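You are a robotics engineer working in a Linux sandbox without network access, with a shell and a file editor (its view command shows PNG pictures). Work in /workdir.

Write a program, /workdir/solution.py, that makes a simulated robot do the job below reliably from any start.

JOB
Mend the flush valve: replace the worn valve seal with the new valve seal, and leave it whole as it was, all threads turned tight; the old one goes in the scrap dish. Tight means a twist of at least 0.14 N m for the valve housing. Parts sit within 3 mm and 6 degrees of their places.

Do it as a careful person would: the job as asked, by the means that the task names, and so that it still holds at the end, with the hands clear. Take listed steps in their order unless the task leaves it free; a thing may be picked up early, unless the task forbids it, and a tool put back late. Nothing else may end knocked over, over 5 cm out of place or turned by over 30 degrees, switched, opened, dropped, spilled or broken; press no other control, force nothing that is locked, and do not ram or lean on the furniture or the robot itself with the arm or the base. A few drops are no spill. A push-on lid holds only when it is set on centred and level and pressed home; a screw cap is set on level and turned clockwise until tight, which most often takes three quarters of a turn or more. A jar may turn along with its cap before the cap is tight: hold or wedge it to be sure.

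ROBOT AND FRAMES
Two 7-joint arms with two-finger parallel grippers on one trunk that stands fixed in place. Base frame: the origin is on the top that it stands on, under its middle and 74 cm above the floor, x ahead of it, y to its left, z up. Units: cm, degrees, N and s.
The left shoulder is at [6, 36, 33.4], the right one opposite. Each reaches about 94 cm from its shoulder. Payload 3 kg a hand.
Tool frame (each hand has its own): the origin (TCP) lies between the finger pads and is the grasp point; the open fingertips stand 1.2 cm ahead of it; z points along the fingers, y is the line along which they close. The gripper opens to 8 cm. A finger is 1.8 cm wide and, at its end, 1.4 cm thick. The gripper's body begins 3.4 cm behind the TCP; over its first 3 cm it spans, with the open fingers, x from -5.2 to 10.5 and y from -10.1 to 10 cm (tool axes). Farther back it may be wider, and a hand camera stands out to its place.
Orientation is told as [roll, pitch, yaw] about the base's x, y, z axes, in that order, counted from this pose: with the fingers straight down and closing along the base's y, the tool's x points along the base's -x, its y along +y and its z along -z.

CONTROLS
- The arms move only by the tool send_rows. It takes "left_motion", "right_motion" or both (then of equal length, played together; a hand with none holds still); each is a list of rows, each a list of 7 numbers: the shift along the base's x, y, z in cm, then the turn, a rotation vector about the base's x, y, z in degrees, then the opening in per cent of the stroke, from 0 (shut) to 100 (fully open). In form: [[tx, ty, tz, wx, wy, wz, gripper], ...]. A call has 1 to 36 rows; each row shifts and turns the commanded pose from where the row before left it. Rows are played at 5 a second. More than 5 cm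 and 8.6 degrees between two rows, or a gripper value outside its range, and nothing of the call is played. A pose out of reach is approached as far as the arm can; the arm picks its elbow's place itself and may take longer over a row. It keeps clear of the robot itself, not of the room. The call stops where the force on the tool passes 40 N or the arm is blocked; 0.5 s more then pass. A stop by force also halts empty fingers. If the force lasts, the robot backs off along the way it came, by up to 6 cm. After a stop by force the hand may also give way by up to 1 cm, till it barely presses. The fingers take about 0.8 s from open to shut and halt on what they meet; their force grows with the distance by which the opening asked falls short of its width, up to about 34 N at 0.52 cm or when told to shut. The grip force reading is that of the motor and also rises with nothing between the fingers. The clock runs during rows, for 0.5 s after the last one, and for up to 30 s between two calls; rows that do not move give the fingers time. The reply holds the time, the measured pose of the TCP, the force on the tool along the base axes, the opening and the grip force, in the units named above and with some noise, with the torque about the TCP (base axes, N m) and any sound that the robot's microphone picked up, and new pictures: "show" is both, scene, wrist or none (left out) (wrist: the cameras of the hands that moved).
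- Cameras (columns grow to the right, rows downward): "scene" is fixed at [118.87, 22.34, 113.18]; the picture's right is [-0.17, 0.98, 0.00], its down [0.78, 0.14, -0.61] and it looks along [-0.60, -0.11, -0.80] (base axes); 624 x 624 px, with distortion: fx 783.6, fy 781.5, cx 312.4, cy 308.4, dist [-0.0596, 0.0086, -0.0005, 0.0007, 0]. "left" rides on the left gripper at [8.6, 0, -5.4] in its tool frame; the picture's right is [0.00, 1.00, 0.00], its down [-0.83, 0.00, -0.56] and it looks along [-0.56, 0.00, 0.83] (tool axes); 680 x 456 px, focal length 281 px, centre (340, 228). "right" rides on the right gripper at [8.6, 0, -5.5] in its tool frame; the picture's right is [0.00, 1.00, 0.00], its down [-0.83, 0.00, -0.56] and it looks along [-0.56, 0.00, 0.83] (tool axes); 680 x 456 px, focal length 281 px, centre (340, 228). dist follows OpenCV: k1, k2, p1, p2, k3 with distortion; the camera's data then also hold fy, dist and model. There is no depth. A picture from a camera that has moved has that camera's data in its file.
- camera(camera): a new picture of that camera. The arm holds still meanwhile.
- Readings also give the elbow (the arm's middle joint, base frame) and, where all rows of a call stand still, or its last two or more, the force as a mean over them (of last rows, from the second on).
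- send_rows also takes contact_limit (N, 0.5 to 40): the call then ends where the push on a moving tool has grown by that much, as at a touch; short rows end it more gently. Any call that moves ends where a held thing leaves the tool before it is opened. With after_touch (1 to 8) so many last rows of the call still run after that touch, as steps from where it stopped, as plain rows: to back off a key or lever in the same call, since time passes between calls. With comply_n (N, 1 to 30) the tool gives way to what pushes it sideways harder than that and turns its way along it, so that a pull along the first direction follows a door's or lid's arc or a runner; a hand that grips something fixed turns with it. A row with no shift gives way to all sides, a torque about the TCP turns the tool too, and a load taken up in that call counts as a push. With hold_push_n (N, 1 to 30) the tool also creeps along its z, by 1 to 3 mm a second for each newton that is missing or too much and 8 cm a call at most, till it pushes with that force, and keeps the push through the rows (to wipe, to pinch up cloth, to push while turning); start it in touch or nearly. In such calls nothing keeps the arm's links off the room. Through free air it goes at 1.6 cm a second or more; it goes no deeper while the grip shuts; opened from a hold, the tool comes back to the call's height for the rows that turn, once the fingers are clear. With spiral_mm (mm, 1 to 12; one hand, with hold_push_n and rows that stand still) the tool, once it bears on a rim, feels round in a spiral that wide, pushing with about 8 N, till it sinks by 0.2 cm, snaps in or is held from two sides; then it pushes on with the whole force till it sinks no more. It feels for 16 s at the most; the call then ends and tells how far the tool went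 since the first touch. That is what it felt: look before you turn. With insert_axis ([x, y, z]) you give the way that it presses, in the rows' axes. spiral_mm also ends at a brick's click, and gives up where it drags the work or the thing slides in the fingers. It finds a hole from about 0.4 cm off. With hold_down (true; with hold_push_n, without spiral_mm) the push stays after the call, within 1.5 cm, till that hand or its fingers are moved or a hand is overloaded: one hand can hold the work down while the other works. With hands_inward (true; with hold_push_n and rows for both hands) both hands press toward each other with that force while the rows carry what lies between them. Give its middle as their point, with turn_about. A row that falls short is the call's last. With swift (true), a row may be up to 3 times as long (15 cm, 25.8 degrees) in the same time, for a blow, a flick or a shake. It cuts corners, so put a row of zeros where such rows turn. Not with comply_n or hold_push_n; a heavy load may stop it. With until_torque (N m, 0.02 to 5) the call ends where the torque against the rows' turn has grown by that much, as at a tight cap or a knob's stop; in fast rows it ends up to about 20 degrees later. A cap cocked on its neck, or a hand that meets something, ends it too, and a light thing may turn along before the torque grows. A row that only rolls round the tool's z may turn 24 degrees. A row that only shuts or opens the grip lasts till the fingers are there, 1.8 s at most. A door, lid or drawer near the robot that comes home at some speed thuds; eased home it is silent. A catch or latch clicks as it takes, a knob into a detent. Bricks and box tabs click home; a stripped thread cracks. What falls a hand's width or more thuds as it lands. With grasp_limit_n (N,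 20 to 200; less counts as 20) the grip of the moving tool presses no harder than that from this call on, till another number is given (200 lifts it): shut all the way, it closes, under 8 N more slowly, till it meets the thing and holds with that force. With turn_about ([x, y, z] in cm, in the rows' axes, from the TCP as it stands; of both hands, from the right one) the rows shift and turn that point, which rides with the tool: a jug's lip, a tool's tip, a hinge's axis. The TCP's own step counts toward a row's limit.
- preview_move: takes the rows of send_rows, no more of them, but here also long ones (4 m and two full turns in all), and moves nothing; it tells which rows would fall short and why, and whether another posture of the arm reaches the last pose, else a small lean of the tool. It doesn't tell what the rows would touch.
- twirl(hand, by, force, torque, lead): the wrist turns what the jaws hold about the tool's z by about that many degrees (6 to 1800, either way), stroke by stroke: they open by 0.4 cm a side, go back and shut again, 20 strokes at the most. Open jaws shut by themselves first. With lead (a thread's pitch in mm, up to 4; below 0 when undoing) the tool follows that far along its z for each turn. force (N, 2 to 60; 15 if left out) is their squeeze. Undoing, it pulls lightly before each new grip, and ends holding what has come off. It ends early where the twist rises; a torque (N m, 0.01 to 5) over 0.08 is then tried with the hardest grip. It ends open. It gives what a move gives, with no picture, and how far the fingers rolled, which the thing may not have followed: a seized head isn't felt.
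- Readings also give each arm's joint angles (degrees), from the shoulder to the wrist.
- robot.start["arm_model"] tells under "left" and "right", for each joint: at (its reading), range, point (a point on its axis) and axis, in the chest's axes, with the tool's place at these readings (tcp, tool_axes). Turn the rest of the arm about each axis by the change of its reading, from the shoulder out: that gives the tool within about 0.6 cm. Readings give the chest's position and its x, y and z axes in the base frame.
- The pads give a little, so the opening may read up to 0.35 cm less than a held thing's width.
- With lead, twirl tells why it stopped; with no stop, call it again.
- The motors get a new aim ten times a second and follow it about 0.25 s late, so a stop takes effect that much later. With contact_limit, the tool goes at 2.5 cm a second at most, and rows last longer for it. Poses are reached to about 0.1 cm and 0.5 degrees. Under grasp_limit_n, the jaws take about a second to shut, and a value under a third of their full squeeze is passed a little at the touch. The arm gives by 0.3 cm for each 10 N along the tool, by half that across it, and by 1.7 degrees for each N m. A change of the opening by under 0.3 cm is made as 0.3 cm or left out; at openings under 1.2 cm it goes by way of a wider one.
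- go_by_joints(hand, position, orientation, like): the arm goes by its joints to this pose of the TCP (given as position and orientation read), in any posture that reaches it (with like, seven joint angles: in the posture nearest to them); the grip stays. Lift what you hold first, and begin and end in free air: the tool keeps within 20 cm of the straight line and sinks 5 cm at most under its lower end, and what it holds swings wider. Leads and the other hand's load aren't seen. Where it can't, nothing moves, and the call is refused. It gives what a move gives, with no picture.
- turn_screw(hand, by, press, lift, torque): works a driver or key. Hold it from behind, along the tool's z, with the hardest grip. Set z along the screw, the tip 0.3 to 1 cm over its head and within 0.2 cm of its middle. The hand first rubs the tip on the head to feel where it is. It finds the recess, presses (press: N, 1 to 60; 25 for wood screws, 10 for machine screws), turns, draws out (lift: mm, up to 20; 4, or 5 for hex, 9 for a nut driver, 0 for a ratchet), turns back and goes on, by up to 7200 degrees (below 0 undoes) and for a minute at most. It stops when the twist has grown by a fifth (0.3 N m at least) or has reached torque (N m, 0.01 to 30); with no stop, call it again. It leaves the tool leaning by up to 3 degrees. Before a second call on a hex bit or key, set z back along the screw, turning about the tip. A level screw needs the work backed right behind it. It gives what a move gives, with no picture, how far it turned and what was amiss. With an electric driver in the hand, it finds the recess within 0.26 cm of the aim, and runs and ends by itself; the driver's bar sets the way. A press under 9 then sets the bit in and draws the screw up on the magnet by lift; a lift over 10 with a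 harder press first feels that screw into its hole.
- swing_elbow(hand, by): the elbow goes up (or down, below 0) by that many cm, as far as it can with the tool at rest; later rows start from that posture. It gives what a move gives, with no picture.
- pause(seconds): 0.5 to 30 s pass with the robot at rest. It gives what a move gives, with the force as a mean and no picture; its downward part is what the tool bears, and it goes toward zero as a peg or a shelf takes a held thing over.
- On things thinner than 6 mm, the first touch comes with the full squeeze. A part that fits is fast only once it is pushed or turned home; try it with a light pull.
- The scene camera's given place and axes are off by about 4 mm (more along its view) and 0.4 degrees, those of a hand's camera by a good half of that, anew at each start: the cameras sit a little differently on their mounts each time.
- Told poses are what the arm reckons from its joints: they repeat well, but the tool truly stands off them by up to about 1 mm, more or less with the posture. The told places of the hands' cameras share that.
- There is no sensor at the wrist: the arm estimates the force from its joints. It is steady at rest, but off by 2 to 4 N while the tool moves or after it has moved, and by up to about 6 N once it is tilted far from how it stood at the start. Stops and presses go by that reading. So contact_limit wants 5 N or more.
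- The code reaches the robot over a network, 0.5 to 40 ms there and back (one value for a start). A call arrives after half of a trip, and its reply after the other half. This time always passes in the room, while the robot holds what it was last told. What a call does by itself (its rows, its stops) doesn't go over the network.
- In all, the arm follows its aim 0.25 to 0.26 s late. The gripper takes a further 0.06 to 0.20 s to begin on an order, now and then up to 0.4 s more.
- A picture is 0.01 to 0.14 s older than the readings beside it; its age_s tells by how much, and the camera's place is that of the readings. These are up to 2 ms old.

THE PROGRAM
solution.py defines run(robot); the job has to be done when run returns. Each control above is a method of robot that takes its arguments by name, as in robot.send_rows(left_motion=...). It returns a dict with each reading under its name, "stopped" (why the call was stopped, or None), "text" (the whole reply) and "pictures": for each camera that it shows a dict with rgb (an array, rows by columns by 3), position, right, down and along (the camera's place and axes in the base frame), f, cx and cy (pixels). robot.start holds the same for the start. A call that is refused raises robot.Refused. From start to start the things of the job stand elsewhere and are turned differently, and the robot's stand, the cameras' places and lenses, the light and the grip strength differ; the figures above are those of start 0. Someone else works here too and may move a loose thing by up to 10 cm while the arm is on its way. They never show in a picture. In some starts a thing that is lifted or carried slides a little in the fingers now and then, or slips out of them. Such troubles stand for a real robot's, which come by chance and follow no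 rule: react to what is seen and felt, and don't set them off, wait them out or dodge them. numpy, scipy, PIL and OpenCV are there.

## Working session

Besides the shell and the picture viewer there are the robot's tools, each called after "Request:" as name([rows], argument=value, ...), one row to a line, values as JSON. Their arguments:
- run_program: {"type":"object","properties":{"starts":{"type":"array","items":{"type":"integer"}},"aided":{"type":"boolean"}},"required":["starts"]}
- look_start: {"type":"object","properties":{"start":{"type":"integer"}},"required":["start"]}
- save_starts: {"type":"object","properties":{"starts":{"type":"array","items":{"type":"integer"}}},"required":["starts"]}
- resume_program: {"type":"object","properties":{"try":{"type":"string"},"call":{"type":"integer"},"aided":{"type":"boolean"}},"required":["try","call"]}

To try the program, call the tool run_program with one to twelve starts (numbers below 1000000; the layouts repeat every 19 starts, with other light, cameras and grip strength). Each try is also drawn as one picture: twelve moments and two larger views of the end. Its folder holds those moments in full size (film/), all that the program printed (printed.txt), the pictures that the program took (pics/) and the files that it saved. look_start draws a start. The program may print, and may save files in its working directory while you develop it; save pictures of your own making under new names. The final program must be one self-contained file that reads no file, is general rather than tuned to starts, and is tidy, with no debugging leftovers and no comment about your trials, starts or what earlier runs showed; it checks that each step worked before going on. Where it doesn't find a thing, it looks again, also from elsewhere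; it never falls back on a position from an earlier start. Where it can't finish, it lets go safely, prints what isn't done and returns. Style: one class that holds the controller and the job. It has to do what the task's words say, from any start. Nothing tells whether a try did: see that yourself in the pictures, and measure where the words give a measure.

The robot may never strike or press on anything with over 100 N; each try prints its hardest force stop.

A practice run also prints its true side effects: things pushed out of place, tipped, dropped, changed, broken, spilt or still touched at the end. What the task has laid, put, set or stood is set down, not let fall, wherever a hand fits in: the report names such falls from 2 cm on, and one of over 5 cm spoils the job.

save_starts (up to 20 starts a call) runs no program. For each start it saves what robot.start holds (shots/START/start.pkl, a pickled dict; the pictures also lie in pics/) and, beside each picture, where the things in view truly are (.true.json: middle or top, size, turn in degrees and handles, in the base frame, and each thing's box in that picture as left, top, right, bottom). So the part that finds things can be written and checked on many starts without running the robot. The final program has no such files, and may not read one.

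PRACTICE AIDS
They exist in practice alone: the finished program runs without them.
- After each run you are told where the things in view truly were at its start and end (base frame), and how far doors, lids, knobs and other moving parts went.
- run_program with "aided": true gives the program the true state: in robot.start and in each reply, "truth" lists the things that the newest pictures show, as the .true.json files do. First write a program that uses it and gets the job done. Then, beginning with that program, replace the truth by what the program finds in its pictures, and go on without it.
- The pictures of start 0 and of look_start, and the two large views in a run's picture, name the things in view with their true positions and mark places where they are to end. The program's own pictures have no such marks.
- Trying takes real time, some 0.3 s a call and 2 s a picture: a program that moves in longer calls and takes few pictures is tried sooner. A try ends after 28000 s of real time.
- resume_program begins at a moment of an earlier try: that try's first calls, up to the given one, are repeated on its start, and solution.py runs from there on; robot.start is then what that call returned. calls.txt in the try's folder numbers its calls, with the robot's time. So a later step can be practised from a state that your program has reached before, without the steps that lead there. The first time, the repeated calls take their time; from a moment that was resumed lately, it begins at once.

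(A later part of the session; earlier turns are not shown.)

```bash
cd /workdir; cat > tmp/lay.py <<'E'
import pickle,json,numpy as np,sys
def truth(i):
    T={}
    for c in ['scene','left','right']:
        for t in json.load(open(f'shots/{i}/pics/000_{c}.true.json'))['things']:
            if t['name'] not in T or ('foot_top_z' in t): T[t['name']]=t
    return T
if __name__=='__main__':
  for i in range(19):
    s=pickle.load(open(f'shots/{i}/start.pkl','rb'))
    T=truth(i)
    print(i,'L',s['left_position'],s['left_orientation'],'R',s['right_position'],s['right_orientation'],'cam',s['pictures']['scene']['position'], s['arm_model']['left']['point'][0], s['chest position'], s['pictures']['left']['f'],s['pictures']['left']['rgb'].shape)
    for k,t in T.items():
        if k in('valve housing','flush button'): continue
        print('    ',k,{a:b for a,b in t.items() if a not in('name','box','tilt')})
E
python3 tmp/lay.py
```

```text
0 L [49.66, 45.37, 34.51] [0.0, 0.0, 0.1] R [53.97, -9.18, 28.98] [0.0, 0.0, 0.0] cam [118.87  22.34 113.18] [6.0, 36.0, 0.0] [0.01, 0.0, 33.38] 281.3 (456, 680, 3)
     valve base {'centre': [41.4, 8.8, 6.9], 'size': [11.6, 8.4, 13.8], 'yaw': 59.0, 'foot_top_z': [0.0, 13.8]}
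     new valve seal {'centre': [14.2, -9.2, 1.1], 'size': [4.6, 4.4, 1.4], 'yaw': 34.0, 'foot_top_z': [0.4, 1.8]}
     scrap dish {'centre': [53.3, 24.7, 1.1], 'size': [11.0, 11.0, 2.2], 'yaw': 82.0, 'foot_top_z': [0.0, 2.2]}
     valve leaflet {'centre': [24.3, 25.3, 13.3], 'size': [42.0, 19.3, 26.5], 'yaw': 50.0, 'foot_top_z': [0.0, 26.5]}
1 L [55.81, 37.37, 27.23] [0.0, 0.1, -0.1] R [62.61, -21.27, 32.82] [0.0, 0.0, 0.0] cam [118.53   8.33  63.83] [6.0, 36.0, 0.0] [-0.01, -0.0, 33.42] 281.3 (456, 680, 3)
     valve base {'centre': [34.0, -1.1, 6.9], 'size': [11.6, 8.4, 13.8], 'yaw': 23.0, 'foot_top_z': [0.0, 13.8]}
     new valve seal {'centre': [20.2, -15.6, 1.1], 'size': [4.6, 4.4, 1.4], 'yaw': 16.0, 'foot_top_z': [0.4, 1.8]}
     scrap dish {'centre': [59.7, 22.8, 1.1], 'size': [11.0, 11.0, 2.2], 'yaw': 59.0, 'foot_top_z': [0.0, 2.2]}
     valve leaflet {'centre': [25.1, 22.1, 13.3], 'size': [42.0, 19.3, 26.5], 'yaw': 32.0, 'foot_top_z': [0.0, 26.5]}
2 L [37.75, 55.49, 28.64] [0.0, 0.0, -0.1] R [55.49, 6.99, 34.36] [0.0, 0.0, 0.1] cam [-10.83   0.87  88.32] [6.0, 36.0, 0.0] [-0.01, 0.0, 33.4] 281.3 (456, 680, 3)
     valve base {'centre': [9.1, 18.9, 6.9], 'size': [11.6, 8.4, 13.8], 'yaw': -55.0, 'foot_top_z': [0.0, 13.8]}
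     new valve seal {'centre': [22.7, 36.3, 1.1], 'size': [4.6, 4.4, 1.4], 'yaw': -78.0, 'foot_top_z': [0.4, 1.8]}
     scrap dish {'top': [19.9, -15.8, 0.4], 'size': [10.0, 10.0], 'yaw': 70.0}
     yellow t-shirt {'centre': [40.9, 65.0, 4.2], 'corners': [[30.4, 59.0, 1.1], [49.2, 60.2, 1.0], [51.6, 71.5, 1.1], [38.5, 72.0, 1.4]], 'top_z': 13.6, 'own_corners': [[40.8, 72.3, 0.5], [42.3, 65.0, 0.5], [31.5, 59.6, 0.5], [49.4, 69.9, 0.5]], 'lies_open': 0.19, 'neck': [40.0, 57.0, 1.1]}
     small washing basket {'centre': [41.0, 65.0, 4.3], 'size': [28.0, 19.0, 8.5], 'yaw': -180.0, 'foot_top_z': [0.0, 8.5]}
     valve leaflet {'centre': [45.5, -0.9, 13.3], 'size': [42.0, 19.3, 26.5], 'yaw': -76.0, 'foot_top_z': [0.0, 26.5]}
     spares tray {'centre': [22.7, 36.3, 0.6], 'size': [11.0, 11.0, 1.1], 'yaw': -78.0, 'foot_top_z': [0.0, 1.1]}
3 L [45.44, 32.43, 34.18] [0.0, 0.0, 0.0] R [63.09, -9.58, 26.6] [0.0, 0.0, 0.0] cam [ 17.15 -63.42  61.28] [6.0, 36.0, 0.0] [0.0, 0.0, 33.38] 281.3 (456, 680, 3)
     valve base {'centre': [43.0, 8.7, 6.9], 'size': [11.6, 8.4, 13.8], 'yaw': 98.0, 'foot_top_z': [0.0, 13.8]}
     new valve seal {'centre': [17.7, -12.9, 1.1], 'size': [4.6, 4.4, 1.4], 'yaw': 45.0, 'foot_top_z': [0.4, 1.8]}
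     scrap dish {'centre': [58.3, 24.4, 1.1], 'size': [11.0, 11.0, 2.2], 'yaw': 70.0, 'foot_top_z': [0.0, 2.2]}
     valve leaflet {'centre': [24.6, 24.5, 13.3], 'size': [42.0, 19.3, 26.5], 'yaw': 31.0, 'foot_top_z': [0.0, 26.5]}
4 L [46.75, 27.09, 34.56] [0.0, 0.0, 0.0] R [60.08, -22.3, 25.16] [0.0, 0.0, 0.0] cam [100.4   15.68  87.82] [6.0, 36.0, 0.0] [0.01, -0.0, 33.41] 281.3 (456, 680, 3)
     valve base {'centre': [40.2, -4.9, 6.9], 'size': [11.6, 8.4, 13.8], 'yaw': 25.0, 'foot_top_z': [0.0, 13.8]}
     new valve seal {'centre': [16.6, -14.4, 1.1], 'size': [4.6, 4.4, 1.4], 'yaw': 43.0, 'foot_top_z': [0.4, 1.8]}
     scrap dish {'centre': [65.1, 27.0, 1.1], 'size': [11.0, 11.0, 2.2], 'yaw': 57.0, 'foot_top_z': [0.0, 2.2]}
     valve leaflet {'centre': [29.0, 26.2, 13.3], 'size': [42.0, 19.3, 26.5], 'yaw': 47.0, 'foot_top_z': [0.0, 26.5]}
5 L [45.25, 52.67, 35.55] [0.0, 0.0, 0.0] R [48.33, 3.09, 34.8] [-0.1, 0.0, -0.2] cam [-60.5  -25.47  64.76] [6.0, 36.0, 0.0] [0.01, -0.0, 33.39] 281.3 (456, 680, 3)
     valve base {'centre': [6.8, 16.5, 6.9], 'size': [11.6, 8.4, 13.8], 'yaw': -104.0, 'foot_top_z': [0.0, 13.8]}
     new valve seal {'centre': [19.9, 40.4, 1.1], 'size': [4.6, 4.4, 1.4], 'yaw': -77.0, 'foot_top_z': [0.4, 1.8]}
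     scrap dish {'top': [17.9, -19.9, 0.4], 'size': [10.0, 10.0], 'yaw': 127.0}
     valve leaflet {'centre': [45.5, 12.2, 13.3], 'size': [42.0, 19.3, 26.5], 'yaw': -110.0, 'foot_top_z': [0.0, 26.5]}
     yellow t-shirt {'centre': [40.9, 64.9, 4.2], 'corners': [[30.4, 59.0, 1.1], [49.3, 60.2, 1.0], [51.6, 71.5, 1.1], [38.5, 72.0, 1.4]], 'top_z': 13.6, 'own_corners': [[40.9, 72.3, 0.5], [42.3, 65.0, 0.5], [31.6, 59.6, 0.5], [49.4, 69.9, 0.5]], 'lies_open': 0.19, 'neck': [40.0, 57.0, 1.1]}
     small washing basket {'centre': [41.0, 65.0, 4.3], 'size': [28.0, 19.0, 8.5], 'yaw': 180.0, 'foot_top_z': [0.0, 8.5]}
6 L [50.63, 25.63, 30.21] [0.0, 0.2, 0.1] R [53.76, -22.98, 26.31] [-0.1, -0.1, 0.1] cam [116.15  33.63  61.31] [6.0, 36.0, 0.0] [0.01, -0.0, 33.4] 281.3 (456, 680, 3)
     valve base {'centre': [42.7, -4.4, 6.9], 'size': [11.6, 8.4, 13.8], 'yaw': 73.0, 'foot_top_z': [0.0, 13.8]}
     new valve seal {'centre': [16.9, -14.5, 1.1], 'size': [4.6, 4.4, 1.4], 'yaw': 31.0, 'foot_top_z': [0.4, 1.8]}
     scrap dish {'centre': [65.3, 27.8, 1.1], 'size': [11.0, 11.0, 2.2], 'yaw': 44.0, 'foot_top_z': [0.0, 2.2]}
     valve leaflet {'centre': [32.5, 30.0, 13.3], 'size': [42.0, 19.3, 26.5], 'yaw': 59.0, 'foot_top_z': [0.0, 26.5]}
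7 L [62.0, 20.05, 24.97] [0.1, 0.0, -0.2] R [57.1, -32.45, 33.28] [0.0, 0.0, 0.0] cam [86.06 -8.11 99.21] [6.0, 36.0, 0.0] [0.0, 0.0, 33.41] 281.3 (456, 680, 3)
     valve base {'centre': [49.1, -17.4, 6.9], 'size': [11.6, 8.4, 13.8], 'yaw': 92.0, 'foot_top_z': [0.0, 13.8]}
     new valve seal {'centre': [44.1, -32.6, 1.1], 'size': [4.6, 4.4, 1.4], 'yaw': 105.0, 'foot_top_z': [0.4, 1.8]}
     scrap dish {'centre': [39.8, 26.0, 1.1], 'size': [11.0, 11.0, 2.2], 'yaw': 55.0, 'foot_top_z': [0.0, 2.2]}
     spares tray {'centre': [44.1, -32.6, 0.6], 'size': [11.0, 11.0, 1.1], 'yaw': 105.0, 'foot_top_z': [0.0, 1.1]}
8 L [51.62, 43.68, 28.51] [-0.1, 0.0, 0.1] R [61.51, -9.89, 25.13] [0.0, 0.0, 0.0] cam [ 66.11 -14.15 100.28] [6.0, 36.0, 0.0] [-0.0, -0.0, 33.39] 281.3 (456, 680, 3)
     valve base {'centre': [53.0, 8.9, 6.9], 'size': [11.6, 8.4, 13.8], 'yaw': 95.0, 'foot_top_z': [0.0, 13.8]}
     new valve seal {'centre': [23.6, -14.9, 1.1], 'size': [4.6, 4.4, 1.4], 'yaw': 40.0, 'foot_top_z': [0.4, 1.8]}
     scrap dish {'centre': [62.5, 26.8, 1.1], 'size': [11.0, 11.0, 2.2], 'yaw': 57.0, 'foot_top_z': [0.0, 2.2]}
     valve leaflet {'centre': [25.0, 19.5, 13.3], 'size': [42.0, 19.3, 26.5], 'yaw': 32.0, 'foot_top_z': [0.0, 26.5]}
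9 L [52.84, 28.31, 35.3] [0.0, 0.0, 0.0] R [69.46, -36.02, 24.13] [0.0, 0.0, -0.1] cam [159.16  58.94 116.21] [6.0, 36.0, 0.0] [-0.01, -0.01, 33.4] 281.3 (456, 680, 3)
     valve base {'centre': [35.6, 3.6, 6.9], 'size': [11.6, 8.4, 13.8], 'yaw': 17.0, 'foot_top_z': [0.0, 13.8]}
     new valve seal {'centre': [11.2, -18.6, 1.1], 'size': [4.6, 4.4, 1.4], 'yaw': 8.0, 'foot_top_z': [0.4, 1.8]}
     scrap dish {'centre': [51.7, 19.3, 1.1], 'size': [11.0, 11.0, 2.2], 'yaw': 38.0, 'foot_top_z': [0.0, 2.2]}
     valve leaflet {'centre': [23.7, 24.0, 13.3], 'size': [42.0, 19.3, 26.5], 'yaw': 59.0, 'foot_top_z': [0.0, 26.5]}
10 L [46.17, 31.54, 29.99] [0.0, 0.0, -0.1] R [52.84, -4.78, 28.63] [0.1, 0.0, 0.0] cam [111.46   5.83  68.5 ] [6.0, 36.0, 0.0] [0.01, -0.0, 33.4] 281.3 (456, 680, 3)
     valve base {'centre': [40.9, 5.9, 6.9], 'size': [11.6, 8.4, 13.8], 'yaw': 38.0, 'foot_top_z': [0.0, 13.8]}
     new valve seal {'centre': [13.7, -9.4, 1.1], 'size': [4.6, 4.4, 1.4], 'yaw': 8.0, 'foot_top_z': [0.4, 1.8]}
     scrap dish {'centre': [56.1, 25.9, 1.1], 'size': [11.0, 11.0, 2.2], 'yaw': 65.0, 'foot_top_z': [0.0, 2.2]}
     valve leaflet {'centre': [32.0, 32.0, 13.3], 'size': [42.0, 19.3, 26.5], 'yaw': 41.0, 'foot_top_z': [0.0, 26.5]}
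11 L [61.47, 16.22, 33.3] [0.0, 0.0, 0.0] R [62.52, -31.44, 29.12] [-0.1, -0.1, 0.2] cam [106.47  97.35  37.24] [6.0, 36.0, 0.0] [0.0, -0.01, 33.41] 281.3 (456, 680, 3)
     valve base {'centre': [52.6, -14.5, 6.9], 'size': [11.6, 8.4, 13.8], 'yaw': 105.0, 'foot_top_z': [0.0, 13.8]}
     new valve seal {'centre': [45.1, -35.7, 1.1], 'size': [4.6, 4.4, 1.4], 'yaw': 99.0, 'foot_top_z': [0.4, 1.8]}
     scrap dish {'centre': [43.6, 16.0, 1.1], 'size': [11.0, 11.0, 2.2], 'yaw': 71.0, 'foot_top_z': [0.0, 2.2]}
     spares tray {'centre': [45.1, -35.7, 0.6], 'size': [11.0, 11.0, 1.1], 'yaw': 99.0, 'foot_top_z': [0.0, 1.1]}
12 L [43.55, 35.08, 32.78] [-0.1, 0.0, 0.1] R [53.96, -0.04, 28.36] [0.0, 0.0, 0.0] cam [109.24  22.67  68.36] [6.0, 36.0, 0.0] [-0.01, -0.0, 33.38] 281.3 (456, 680, 3)
     valve base {'centre': [38.9, 10.3, 6.9], 'size': [11.6, 8.4, 13.8], 'yaw': 6.0, 'foot_top_z': [0.0, 13.8]}
     new valve seal {'centre': [18.7, -14.6, 1.1], 'size': [4.6, 4.4, 1.4], 'yaw': 71.0, 'foot_top_z': [0.4, 1.8]}
     scrap dish {'centre': [60.2, 26.5, 1.1], 'size': [11.0, 11.0, 2.2], 'yaw': 67.0, 'foot_top_z': [0.0, 2.2]}
     valve leaflet {'centre': [23.2, 24.0, 13.3], 'size': [42.0, 19.3, 26.5], 'yaw': 43.0, 'foot_top_z': [0.0, 26.5]}
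13 L [48.24, 31.89, 27.41] [0.0, 0.0, 0.0] R [69.41, -36.09, 27.43] [-0.1, -0.1, 0.0] cam [128.23  50.72  88.98] [6.0, 36.0, 0.0] [-0.01, 0.01, 33.41] 281.3 (456, 680, 3)
     valve base {'centre': [44.1, 1.4, 6.9], 'size': [11.6, 8.4, 13.8], 'yaw': 61.0, 'foot_top_z': [0.0, 13.8]}
     new valve seal {'centre': [11.4, -17.5, 1.1], 'size': [4.6, 4.4, 1.4], 'yaw': 13.0, 'foot_top_z': [0.4, 1.8]}
     scrap dish {'centre': [54.5, 16.8, 1.1], 'size': [11.0, 11.0, 2.2], 'yaw': 65.0, 'foot_top_z': [0.0, 2.2]}
     valve leaflet {'centre': [22.8, 19.1, 13.3], 'size': [42.0, 19.3, 26.5], 'yaw': 60.0, 'foot_top_z': [0.0, 26.5]}
14 L [61.31, 13.27, 28.12] [0.0, 0.0, 0.1] R [45.65, -32.35, 29.82] [-0.2, -0.1, 0.6] cam [161.8  -14.37 129.9 ] [6.0, 36.0, 0.0] [-0.01, 0.0, 33.4] 281.3 (456, 680, 3)
     valve base {'centre': [48.3, -7.7, 6.9], 'size': [11.6, 8.4, 13.8], 'yaw': 98.0, 'foot_top_z': [0.0, 13.8]}
     new valve seal {'centre': [53.0, -37.9, 1.1], 'size': [4.6, 4.4, 1.4], 'yaw': 119.0, 'foot_top_z': [0.4, 1.8]}
     scrap dish {'top': [20.4, 3.2, 0.4], 'size': [10.0, 10.0], 'yaw': -41.0}
     spares tray {'centre': [53.0, -37.9, 0.6], 'size': [11.0, 11.0, 1.1], 'yaw': 119.0, 'foot_top_z': [0.0, 1.1]}
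     valve leaflet {'centre': [19.1, -23.1, 13.3], 'size': [42.0, 19.3, 26.5], 'yaw': 135.0, 'foot_top_z': [0.0, 26.5]}
15 L [31.88, 41.78, 34.43] [0.0, 0.0, 0.0] R [55.71, -1.27, 34.39] [0.0, 0.0, 0.0] cam [-10.36   1.89  88.83] [6.0, 36.0, 0.0] [-0.0, -0.01, 33.4] 281.3 (456, 680, 3)
     valve base {'centre': [21.4, 17.5, 6.9], 'size': [11.6, 8.4, 13.8], 'yaw': -158.0, 'foot_top_z': [0.0, 13.8]}
     new valve seal {'centre': [20.4, 42.4, 1.1], 'size': [4.6, 4.4, 1.4], 'yaw': -123.0, 'foot_top_z': [0.4, 1.8]}
     scrap dish {'top': [18.2, -19.7, 0.4], 'size': [10.0, 10.0], 'yaw': 88.0}
     valve leaflet {'centre': [45.8, 14.4, 13.3], 'size': [42.0, 19.3, 26.5], 'yaw': -72.0, 'foot_top_z': [0.0, 26.5]}
     spares tray {'centre': [20.4, 42.4, 0.6], 'size': [11.0, 11.0, 1.1], 'yaw': -123.0, 'foot_top_z': [0.0, 1.1]}
     yellow t-shirt {'centre': [40.9, 64.9, 4.2], 'corners': [[30.4, 59.0, 1.1], [49.3, 60.2, 1.0], [51.6, 71.5, 1.1], [38.5, 72.0, 1.4]], 'top_z': 13.6, 'own_corners': [[40.9, 72.3, 0.5], [42.3, 65.0, 0.5], [31.6, 59.6, 0.5], [49.4, 69.9, 0.5]], 'lies_open': 0.19, 'neck': [40.0, 57.0, 1.1]}
     small washing basket {'centre': [41.0, 65.0, 4.3], 'size': [28.0, 19.0, 8.5], 'yaw': 180.0, 'foot_top_z': [0.0, 8.5]}
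16 L [50.65, 16.26, 35.58] [0.0, -0.1, -0.1] R [55.53, -34.79, 31.7] [0.0, 0.0, 0.0] cam [106.98 -44.33  71.01] [6.0, 36.0, 0.0] [-0.0, 0.02, 33.38] 281.3 (456, 680, 3)
     valve base {'centre': [49.8, -15.3, 6.9], 'size': [11.6, 8.4, 13.8], 'yaw': 46.0, 'foot_top_z': [0.0, 13.8]}
     new valve seal {'centre': [39.6, -35.1, 1.1], 'size': [4.6, 4.4, 1.4], 'yaw': 62.0, 'foot_top_z': [0.4, 1.8]}
     scrap dish {'centre': [46.8, 24.8, 1.1], 'size': [11.0, 11.0, 2.2], 'yaw': 75.0, 'foot_top_z': [0.0, 2.2]}
     spares tray {'centre': [39.6, -35.1, 0.6], 'size': [11.0, 11.0, 1.1], 'yaw': 62.0, 'foot_top_z': [0.0, 1.1]}
     valve leaflet {'centre': [22.7, 5.3, 13.3], 'size': [42.0, 19.3, 26.5], 'yaw': 97.0, 'foot_top_z': [0.0, 26.5]}
17 L [58.45, 35.02, 26.65] [0.0, 0.0, 0.0] R [53.1, -14.12, 31.79] [0.0, -0.1, 0.0] cam [120.3    3.95  66.23] [6.0, 36.0, 0.0] [0.01, 0.01, 33.41] 281.3 (456, 680, 3)
     valve base {'centre': [53.2, 8.0, 6.9], 'size': [11.6, 8.4, 13.8], 'yaw': 98.0, 'foot_top_z': [0.0, 13.8]}
     new valve seal {'centre': [25.0, -13.0, 1.1], 'size': [4.6, 4.4, 1.4], 'yaw': 33.0, 'foot_top_z': [0.4, 1.8]}
     scrap dish {'centre': [62.8, 29.4, 1.1], 'size': [11.0, 11.0, 2.2], 'yaw': 33.0, 'foot_top_z': [0.0, 2.2]}
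     valve leaflet {'centre': [24.7, 20.6, 13.3], 'size': [42.0, 19.3, 26.5], 'yaw': 30.0, 'foot_top_z': [0.0, 26.5]}
     spares tray {'centre': [25.0, -13.0, 0.6], 'size': [11.0, 11.0, 1.1], 'yaw': 33.0, 'foot_top_z': [0.0, 1.1]}
18 L [55.76, 35.81, 35.32] [0.0, -0.1, 0.0] R [58.73, -11.2, 25.18] [0.0, 0.0, 0.0] cam [131.26  18.66  97.14] [6.0, 36.0, 0.0] [-0.0, 0.01, 33.41] 281.3 (456, 680, 3)
     valve base {'centre': [27.8, 3.9, 6.9], 'size': [11.6, 8.4, 13.8], 'yaw': 78.0, 'foot_top_z': [0.0, 13.8]}
     new valve seal {'centre': [14.5, -10.7, 1.1], 'size': [4.6, 4.4, 1.4], 'yaw': 52.0, 'foot_top_z': [0.4, 1.8]}
     scrap dish {'centre': [54.7, 27.0, 1.1], 'size': [11.0, 11.0, 2.2], 'yaw': 59.0, 'foot_top_z': [0.0, 2.2]}
     valve leaflet {'centre': [22.9, 25.2, 13.3], 'size': [42.0, 19.3, 26.5], 'yaw': 47.0, 'foot_top_z': [0.0, 26.5]}
```

```bash
cd /workdir; cat > tmp/cam.py <<'E'
import numpy as np, cv2
def project(p,P):
    P=np.asarray(P,float)-np.asarray(p['position'])
    z=P@np.asarray(p['along']); x=P@np.asarray(p['right'])/z; y=P@np.asarray(p['down'])/z
    if 'dist' in p and p['dist'] is not None:
        k1,k2,p1,p2,k3=p['dist']; r2=x*x+y*y; g=1+k1*r2+k2*r2*r2+k3*r2**3
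        x,y=x*g+2*p1*x*y+p2*(r2+2*x*x), y*g+p1*(r2+2*y*y)+2*p2*x*y
    u=p['f']*x+p['cx']; v=p.get('fy',p['f'])*y+p['cy']
    u=np.where(z>0,u,-1e4)
    return np.stack([u,v],-1)
def ortho(p,x0,x1,y0,y1,res,z=0):
    xs=np.arange(x1,x0,-res); ys=np.arange(y1,y0,-res)
    X,Y=np.meshgrid(xs,ys,indexing='ij')
    uv=project(p,np.stack([X,Y,X*0+z],-1)).astype(np.float32)
    return cv2.remap(p['rgb'],uv[...,0],uv[...,1],cv2.INTER_LINEAR)
E
python3 -c "
import sys; sys.path.insert(0,'tmp')
from cam import *; from lay import truth
import pickle
ims=[]
res=0.33
for i in range(19):
    s=pickle.load(open(f'shots/{i}/start.pkl','rb'))
    o=ortho(s['pictures']['scene'],-25,100,-75,80,res)[:,:,::-1].copy()
    f=lambda x,y:(int((80-y)/res),int((100-x)/res))
    for y in(36,-36): cv2.circle(o,f(6,y),int(9/res),(0,0,255),2)
    cv2.circle(o,f(0,0),int(5/res),(0,0,255),2)
    for k,t in truth(i).items():
        c=t.get('centre',t.get('top'))
        if 'size' in t:
            a=np.radians(t['yaw']);u=np.array([np.cos(a),np.sin(a)]);v=np.array([-u[1],u[0]])
            pts=[f(*(np.array(c[:2])+sx*u*t['size'][0]/2+sy*v*t['size'][1]/2)) for sx,sy in((1,1),(1,-1),(-1,-1),(-1,1))]
            cv2.polylines(o,[np.array(pts)],True,(0,255,0),1)
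    cv2.putText(o,str(i),(10,40),0,1.3,(0,0,255),3)
    ims.append(o)
ims.append(ims[0]*0)
cv2.imwrite('tmp/o.png',np.vstack([np.hstack(ims[k:k+4]) for k in range(0,20,4)]))
"
```

```text
(no output)
```

View /workdir/tmp/o.png

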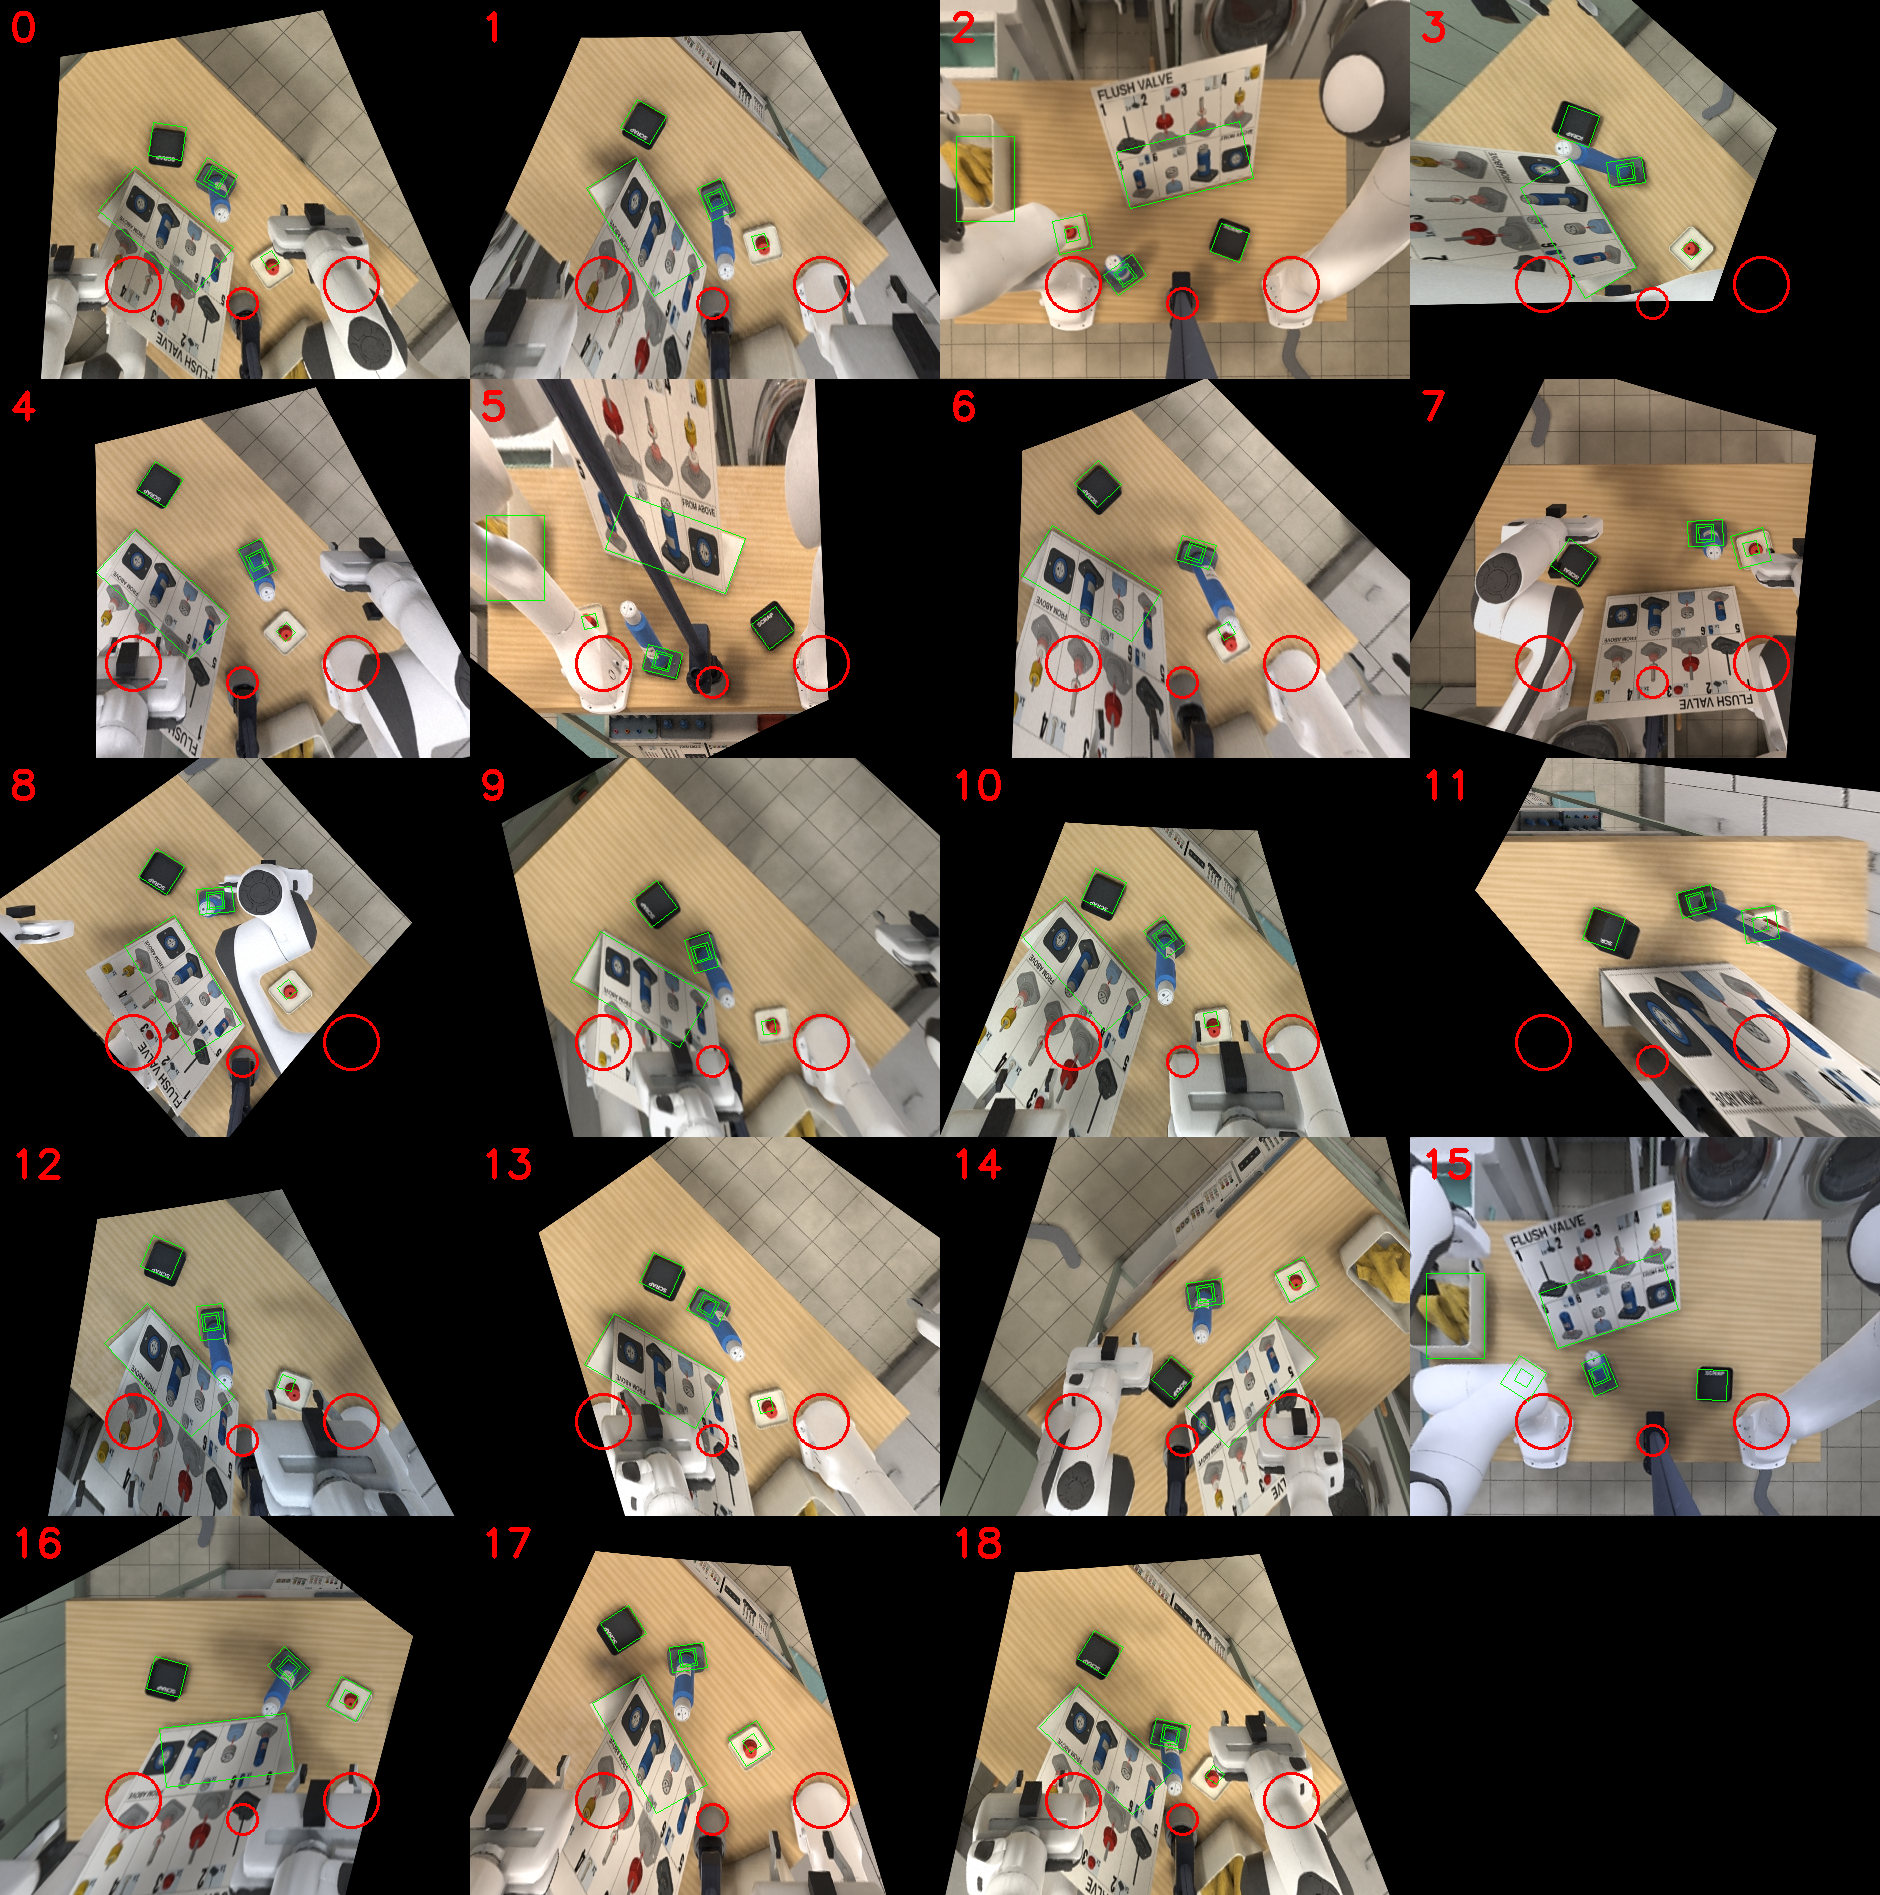

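```bash
cd /workdir; mkdir -p dev; cat > dev/xlib.py <<'E'
import numpy as np, cv2, json, pickle, time
from scipy.spatial.transform import Rotation as Rot
R0=np.diag([-1.,1.,-1.])
def rpy2R(o): return Rot.from_euler('xyz',o,degrees=True).as_matrix()@R0
def R2rpy(R): return Rot.from_matrix(R@R0.T).as_euler('xyz',degrees=True)
def tilted(yaw,tilt=0.,roll=0.):
    # camera side is -x at yaw 0; tilt>0 raises the camera side
    return (Rot.from_euler('z',yaw,degrees=True)*Rot.from_euler('y',tilt,degrees=True)*Rot.from_euler('x',roll,degrees=True)).as_matrix()@R0
class X:
    def __init__(s,robot):
        s.r=robot; s.last=robot.start; s.grip={h:(100. if robot.start[h+'_gripper_width']>7.8 else (0. if robot.start[h+'_grasp_force']>3 else robot.start[h+'_gripper_width']/.08)) for h in('left','right')}; s.n=0
        s.truth={}; s.upd(robot.start)
    def upd(s,r,tag=None,h=None):
        s.last=r
        for t in (r.get('truth') or []):
            if t['name'] not in s.truth or 'foot_top_z' in t: s.truth[t['name']]=t
        if tag:
            print(tag,'t',r['clock'],'stop',r['stopped'],*[r.get(h+'_'+k) for k in('position','orientation','force','ft_torque','gripper_width','grasp_force','joint angles')])
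            ex=[l for l in r['text'].split('\n') if not l.startswith(('left_','right_','chest','clock'))]
            if ex: print('    ',ex)
        return r
    def pos(s,h): return np.array(s.last[h+'_position'],float)
    def rot(s,h): return rpy2R(s.last[h+'_orientation'])
    def rows(s,h,p,R=None,g=None,v=4.,w=8.,settle=1):
        d=np.asarray(p,float)-s.pos(h)
        rv=np.zeros(3) if R is None else Rot.from_matrix(R@s.rot(h).T).as_rotvec(degrees=True)
        n=max(1,int(np.ceil(max(np.linalg.norm(d)/v,np.linalg.norm(rv)/w))))
        if g is not None: s.grip[h]=g
        return [[*(d/n),*(rv/n),s.grip[h]] for _ in range(n)]+[[0,0,0,0,0,0,s.grip[h]]]*settle
    def send(s,h,rows,tag='send',**k):
        rows=[[float(x) for x in r] for r in rows]
        for i in range(0,len(rows),36):
            r=s.upd(s.r.send_rows(**{h+'_motion':rows[i:i+36]},**k),tag,h)
            if r['stopped']: break
        return r
    def move(s,h,p,R=None,g=None,v=4.,w=8.,settle=1,tag='move',**k):
        return s.send(h,s.rows(h,p,R,g,v,w,settle),tag,**k)
    def jaw(s,h,g,**k):
        s.grip[h]=g
        return s.send(h,[[0,0,0,0,0,0,g]]*2,'jaw',**k)
    def look(s,c,name):
        r=s.r.camera(camera=c); p=r['pictures'][c]
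        if 'left_position' in r: s.upd(r)
        d=dict(p); d['state']={k:v for k,v in s.last.items() if k not in('pictures',)}; d['truth']=r.get('truth')
        pickle.dump(d,open(f'{name}.pkl','wb'))
        cv2.imwrite(f'{name}.png',p['rgb'][:,:,::-1])
        return p
E
cat > dev/e1.py <<'E'
def run(robot):
    x=X(robot)
    V=np.array(x.truth['valve base']['centre']); V[2]=0
    print(robot.start['truth'])
    x.move('left',[55,40,36])
    x.move('right',V+[0,0,32],tilted(45))
    x.look('right','a0')
    x.move('right',V+[0,0,18],tilted(45)); x.look('right','a1')
    x.move('right',V+[0,0,18],tilted(135)); x.look('right','a2')
    x.move('right',V+[3,-3,30],tilted(135,20)); x.look('right','a3')
    x.look('scene','a4')
    # hand geometry seen by the left camera
    x.move('right',[55,0,32],tilted(0))
    x.move('left',[55,28,44],tilted(-90,-50)); x.look('left','h0'); x.look('scene','h0s')
    x.move('right',[55,0,32],tilted(90)); x.look('left','h1')
    x.move('right',[55,0,32],tilted(0))
    x.move('right',[55,0,32],tilted(-90)); x.look('left','h2')
    x.move('right',[55,0,32],tilted(0,0,-60)); x.look('left','h3')
    print(robot.preview_move(right_motion=[[0,0,-5,0,0,0,100],[50,0,0,0,0,0,100]]))
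E
cat dev/xlib.py dev/e1.py > solution.py
```

```text
(no output)
```

Request:
run_program(starts=[0], aided=true)

```text
start 0: the program ran to its end; ended at 31 s after 22 calls; force stops 0; side effects: none; picture: runs/002_start0/film.png
truly, at the start (base frame, cm): valve base middle [41.4, 8.8, 6.9], turned 59.0 degrees; new valve seal middle [14.2, -9.2, 1.1], turned 34.0 degrees; valve housing middle [41.4, 8.8, 7.3], turned 59.0 degrees; flush button middle [41.4, 8.8, 13.4], turned 59.0 degrees; scrap dish top [53.3, 24.7, 0.4], turned -98.0 degrees; scrap dish middle [53.3, 24.7, 1.1], turned 82.0 degrees; valve leaflet middle [24.3, 25.3, 13.3], turned 50.0 degrees
truly, at the end (base frame, cm): valve base middle [41.4, 8.8, 6.9], turned 59.0 degrees; new valve seal middle [14.2, -9.2, 1.1], turned 34.0 degrees; valve housing middle [41.4, 8.8, 7.3], turned 59.0 degrees; flush button middle [41.4, 8.8, 13.4], turned 59.0 degrees; scrap dish top [53.3, 24.7, 0.4], turned -98.0 degrees; scrap dish middle [53.3, 24.7, 1.1], turned 82.0 degrees
n about the tool's z of: [180.0, -140.0]"]
move t 14.0 stop None [54.95, 0.01, 32.01] [0.5, -0.3, 0.1] [-1.2, -0.4, 0.0] [0.16, -0.11, 0.05] 7.99 0.0 [23.6, 10.8, 13.5, 106.8, -2.6, 62.1, 38.0]
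     ["right joints allow a turn about the tool's z of: [80.0, -250.0]"]
move t 17.3 stop None [55.05, 28.03, 44.13] [0.4, -50.0, -90.5] [-0.6, 1.4, 0.9] [0.04, -0.41, 0.33] 7.99 0.1 [8.3, -10.8, -15.1, 121.7, 47.7, 80.5, -110.2]
     ["left joints allow a turn about the tool's z of: [100.0, -230.0]"]
move t 20.6 stop None [54.93, 0.0, 32.01] [-0.2, 0.3, 89.9] [-0.6, 0.2, -0.2] [-0.03, -0.08, 0.07] 7.99 0.0 [17.1, 11.5, 20.7, 106.3, -4.9, 63.1, -50.3]
     ["right joints allow a turn about the tool's z of: [170.0, -160.0]"]
move t 23.8 stop None [55.05, -0.0, 32.02] [-0.1, -0.1, 0.0] [-1.1, 0.3, -0.2] [-0.04, -0.03, 0.07] 7.99 0.1 [23.7, 11.2, 13.5, 106.1, -3.1, 63.0, 38.4]
     ["right joints allow a turn about the tool's z of: [80.0, -250.0]"]
move t 27.2 stop None [55.03, 0.05, 32.03] [0.1, 0.2, -89.9] [1.0, 1.8, 0.9] [-0.2, 0.13, 0.12] 7.99 0.0 [78.5, 15.2, -45.9, 106.0, 12.2, 63.7, 118.0]
     ["right joints allow a turn about the tool's z of: [0.0, -330.0]"]
move t 30.9 stop None [55.07, 0.08, 32.06] [-60.1, 0.0, 0.1] [0.3, 0.4, 1.1] [-0.1, -0.01, 0.09] 7.99 0.0 [68.9, 45.6, -30.9, 66.4, -24.1, 112.8, 36.5]
     ["right joints allow a turn about the tool's z of: [120.0, -260.0]"]
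{'stopped': None, 'text': 'right hand would fall short: row 2 (row 2: the arm is stretched; short by 41.8 cm and 0.0 degrees; no clear posture reaches the last pose from here)', 'right hand would fall short': 'row 2 (row 2: the arm is stretched; short by 41.8 cm and 0.0 degrees; no clear posture reaches the last pose from here)', 'truth': [{'name': 'valve base', 'centre': [41.4, 8.8, 6.9], 'size': [11.6, 8.4, 13.8], 'yaw': 59.0, 'tilt': 0, 'foot_top_z': [0.0, 13.8]}, {'name': 'new valve seal', 'centre': [14.2, -9.2, 1.1], 'size': [4.6, 4.4, 1.4], 'yaw': 34.0, 'tilt': 0, 'foot_top_z': [0.4, 1.8]}, {'name': 'valve housing', 'centre': [41.4, 8.8, 7.3], 'size': [5.7, 5.7, 10.2], 'yaw': 59.0, 'tilt': 0, 'foot_top_z': [2.2, 12.4]}, {'name': 'flush button', 'centre': [41.4, 8.8, 13.4], 'size': [4.2, 4.2, 1.9], 'yaw': 59.0, 'tilt': 0, 'foot_top_z': [12.4, 14.3]}, {'name': 'scrap dish', 'top': [53.3, 24.7, 0.4], 'size': [10.0, 10.0], 'yaw': -98.0}, {'name': 'scrap dish', 'centre': [53.3, 24.7, 1.1], 'size': [11.0, 11.0, 2.2], 'yaw': 82.0, 'tilt': 0, 'foot_top_z': [0.0, 2.2]}], 'pictures': {}}
```

```bash
cd /workdir; ls runs/002_start0 runs/002_start0/*/; cat runs/002_start0/calls.txt | cut -c1-200| head -30; cat > tmp/mont.py <<'E'
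import sys,cv2,numpy as np
out=sys.argv[1]; cols=int(sys.argv[2]); fs=sys.argv[3:]
ims=[cv2.imread(f) for f in fs]
H=max(i.shape[0] for i in ims);W=max(i.shape[1] for i in ims)
o=[]
for f,i in zip(fs,ims):
    c=np.zeros((H,W,3),np.uint8);c[:i.shape[0],:i.shape[1]]=i
    cv2.putText(c,f.split('/')[-1][:-4],(5,20),0,.6,(0,0,255),2);o.append(c)
while len(o)%cols:o.append(o[0]*0)
cv2.imwrite(out,np.vstack([np.hstack(o[k:k+cols]) for k in range(0,len(o),cols)]))
E
cd runs/002_start0; python3 ../../tmp/mont.py ../../tmp/m.png 2 a0.png a1.png a2.png a3.png;python3 ../../tmp/mont.py ../../tmp/m2.png 2 h0.png h1.png h2.png h3.png
```

```text
runs/002_start0:
a0.pkl
a0.png
a1.pkl
a1.png
a2.pkl
a2.png
a3.pkl
a3.png
a4.pkl
a4.png
calls.txt
film
film.png
h0.pkl
h0.png
h0s.pkl
h0s.png
h1.pkl
h1.png
h2.pkl
h2.png
h3.pkl
h3.png
pics
printed.txt
solution.py

runs/002_start0/film/:
00_0s.png
01_8s.png
02_8s.png
03_10s.png
04_17s.png
05_17s.png
06_17s.png
07_17s.png
08_24s.png
09_31s.png
10_31s.png
11_31s.png

runs/002_start0/pics/:
000_left.json
000_left.png
000_right.json
000_right.png
000_scene.json
000_scene.png
003_right.json
003_right.png
005_right.json
005_right.png
008_right.json
008_right.png
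010_right.json
010_right.png
011_scene.json
011_scene.png
015_left.json
015_left.png
016_scene.json
016_scene.png
018_left.json
018_left.png
022_left.json
022_left.png
025_left.json
025_left.png
1 1.3 s send_rows
2 3.3 s send_rows
3 3.3 s camera
4 4.9 s send_rows
5 4.9 s camera
6 8.1 s send_rows
7 8.1 s camera
8 9.7 s send_rows
9 9.7 s camera
10 9.8 s camera
11 14.0 s send_rows
12 17.3 s send_rows
13 17.4 s camera
14 17.4 s camera
15 20.6 s send_rows
16 20.6 s camera
17 23.8 s send_rows
18 27.2 s send_rows
19 27.3 s camera
20 30.9 s send_rows
21 30.9 s camera
22 31.0 s preview_move
```

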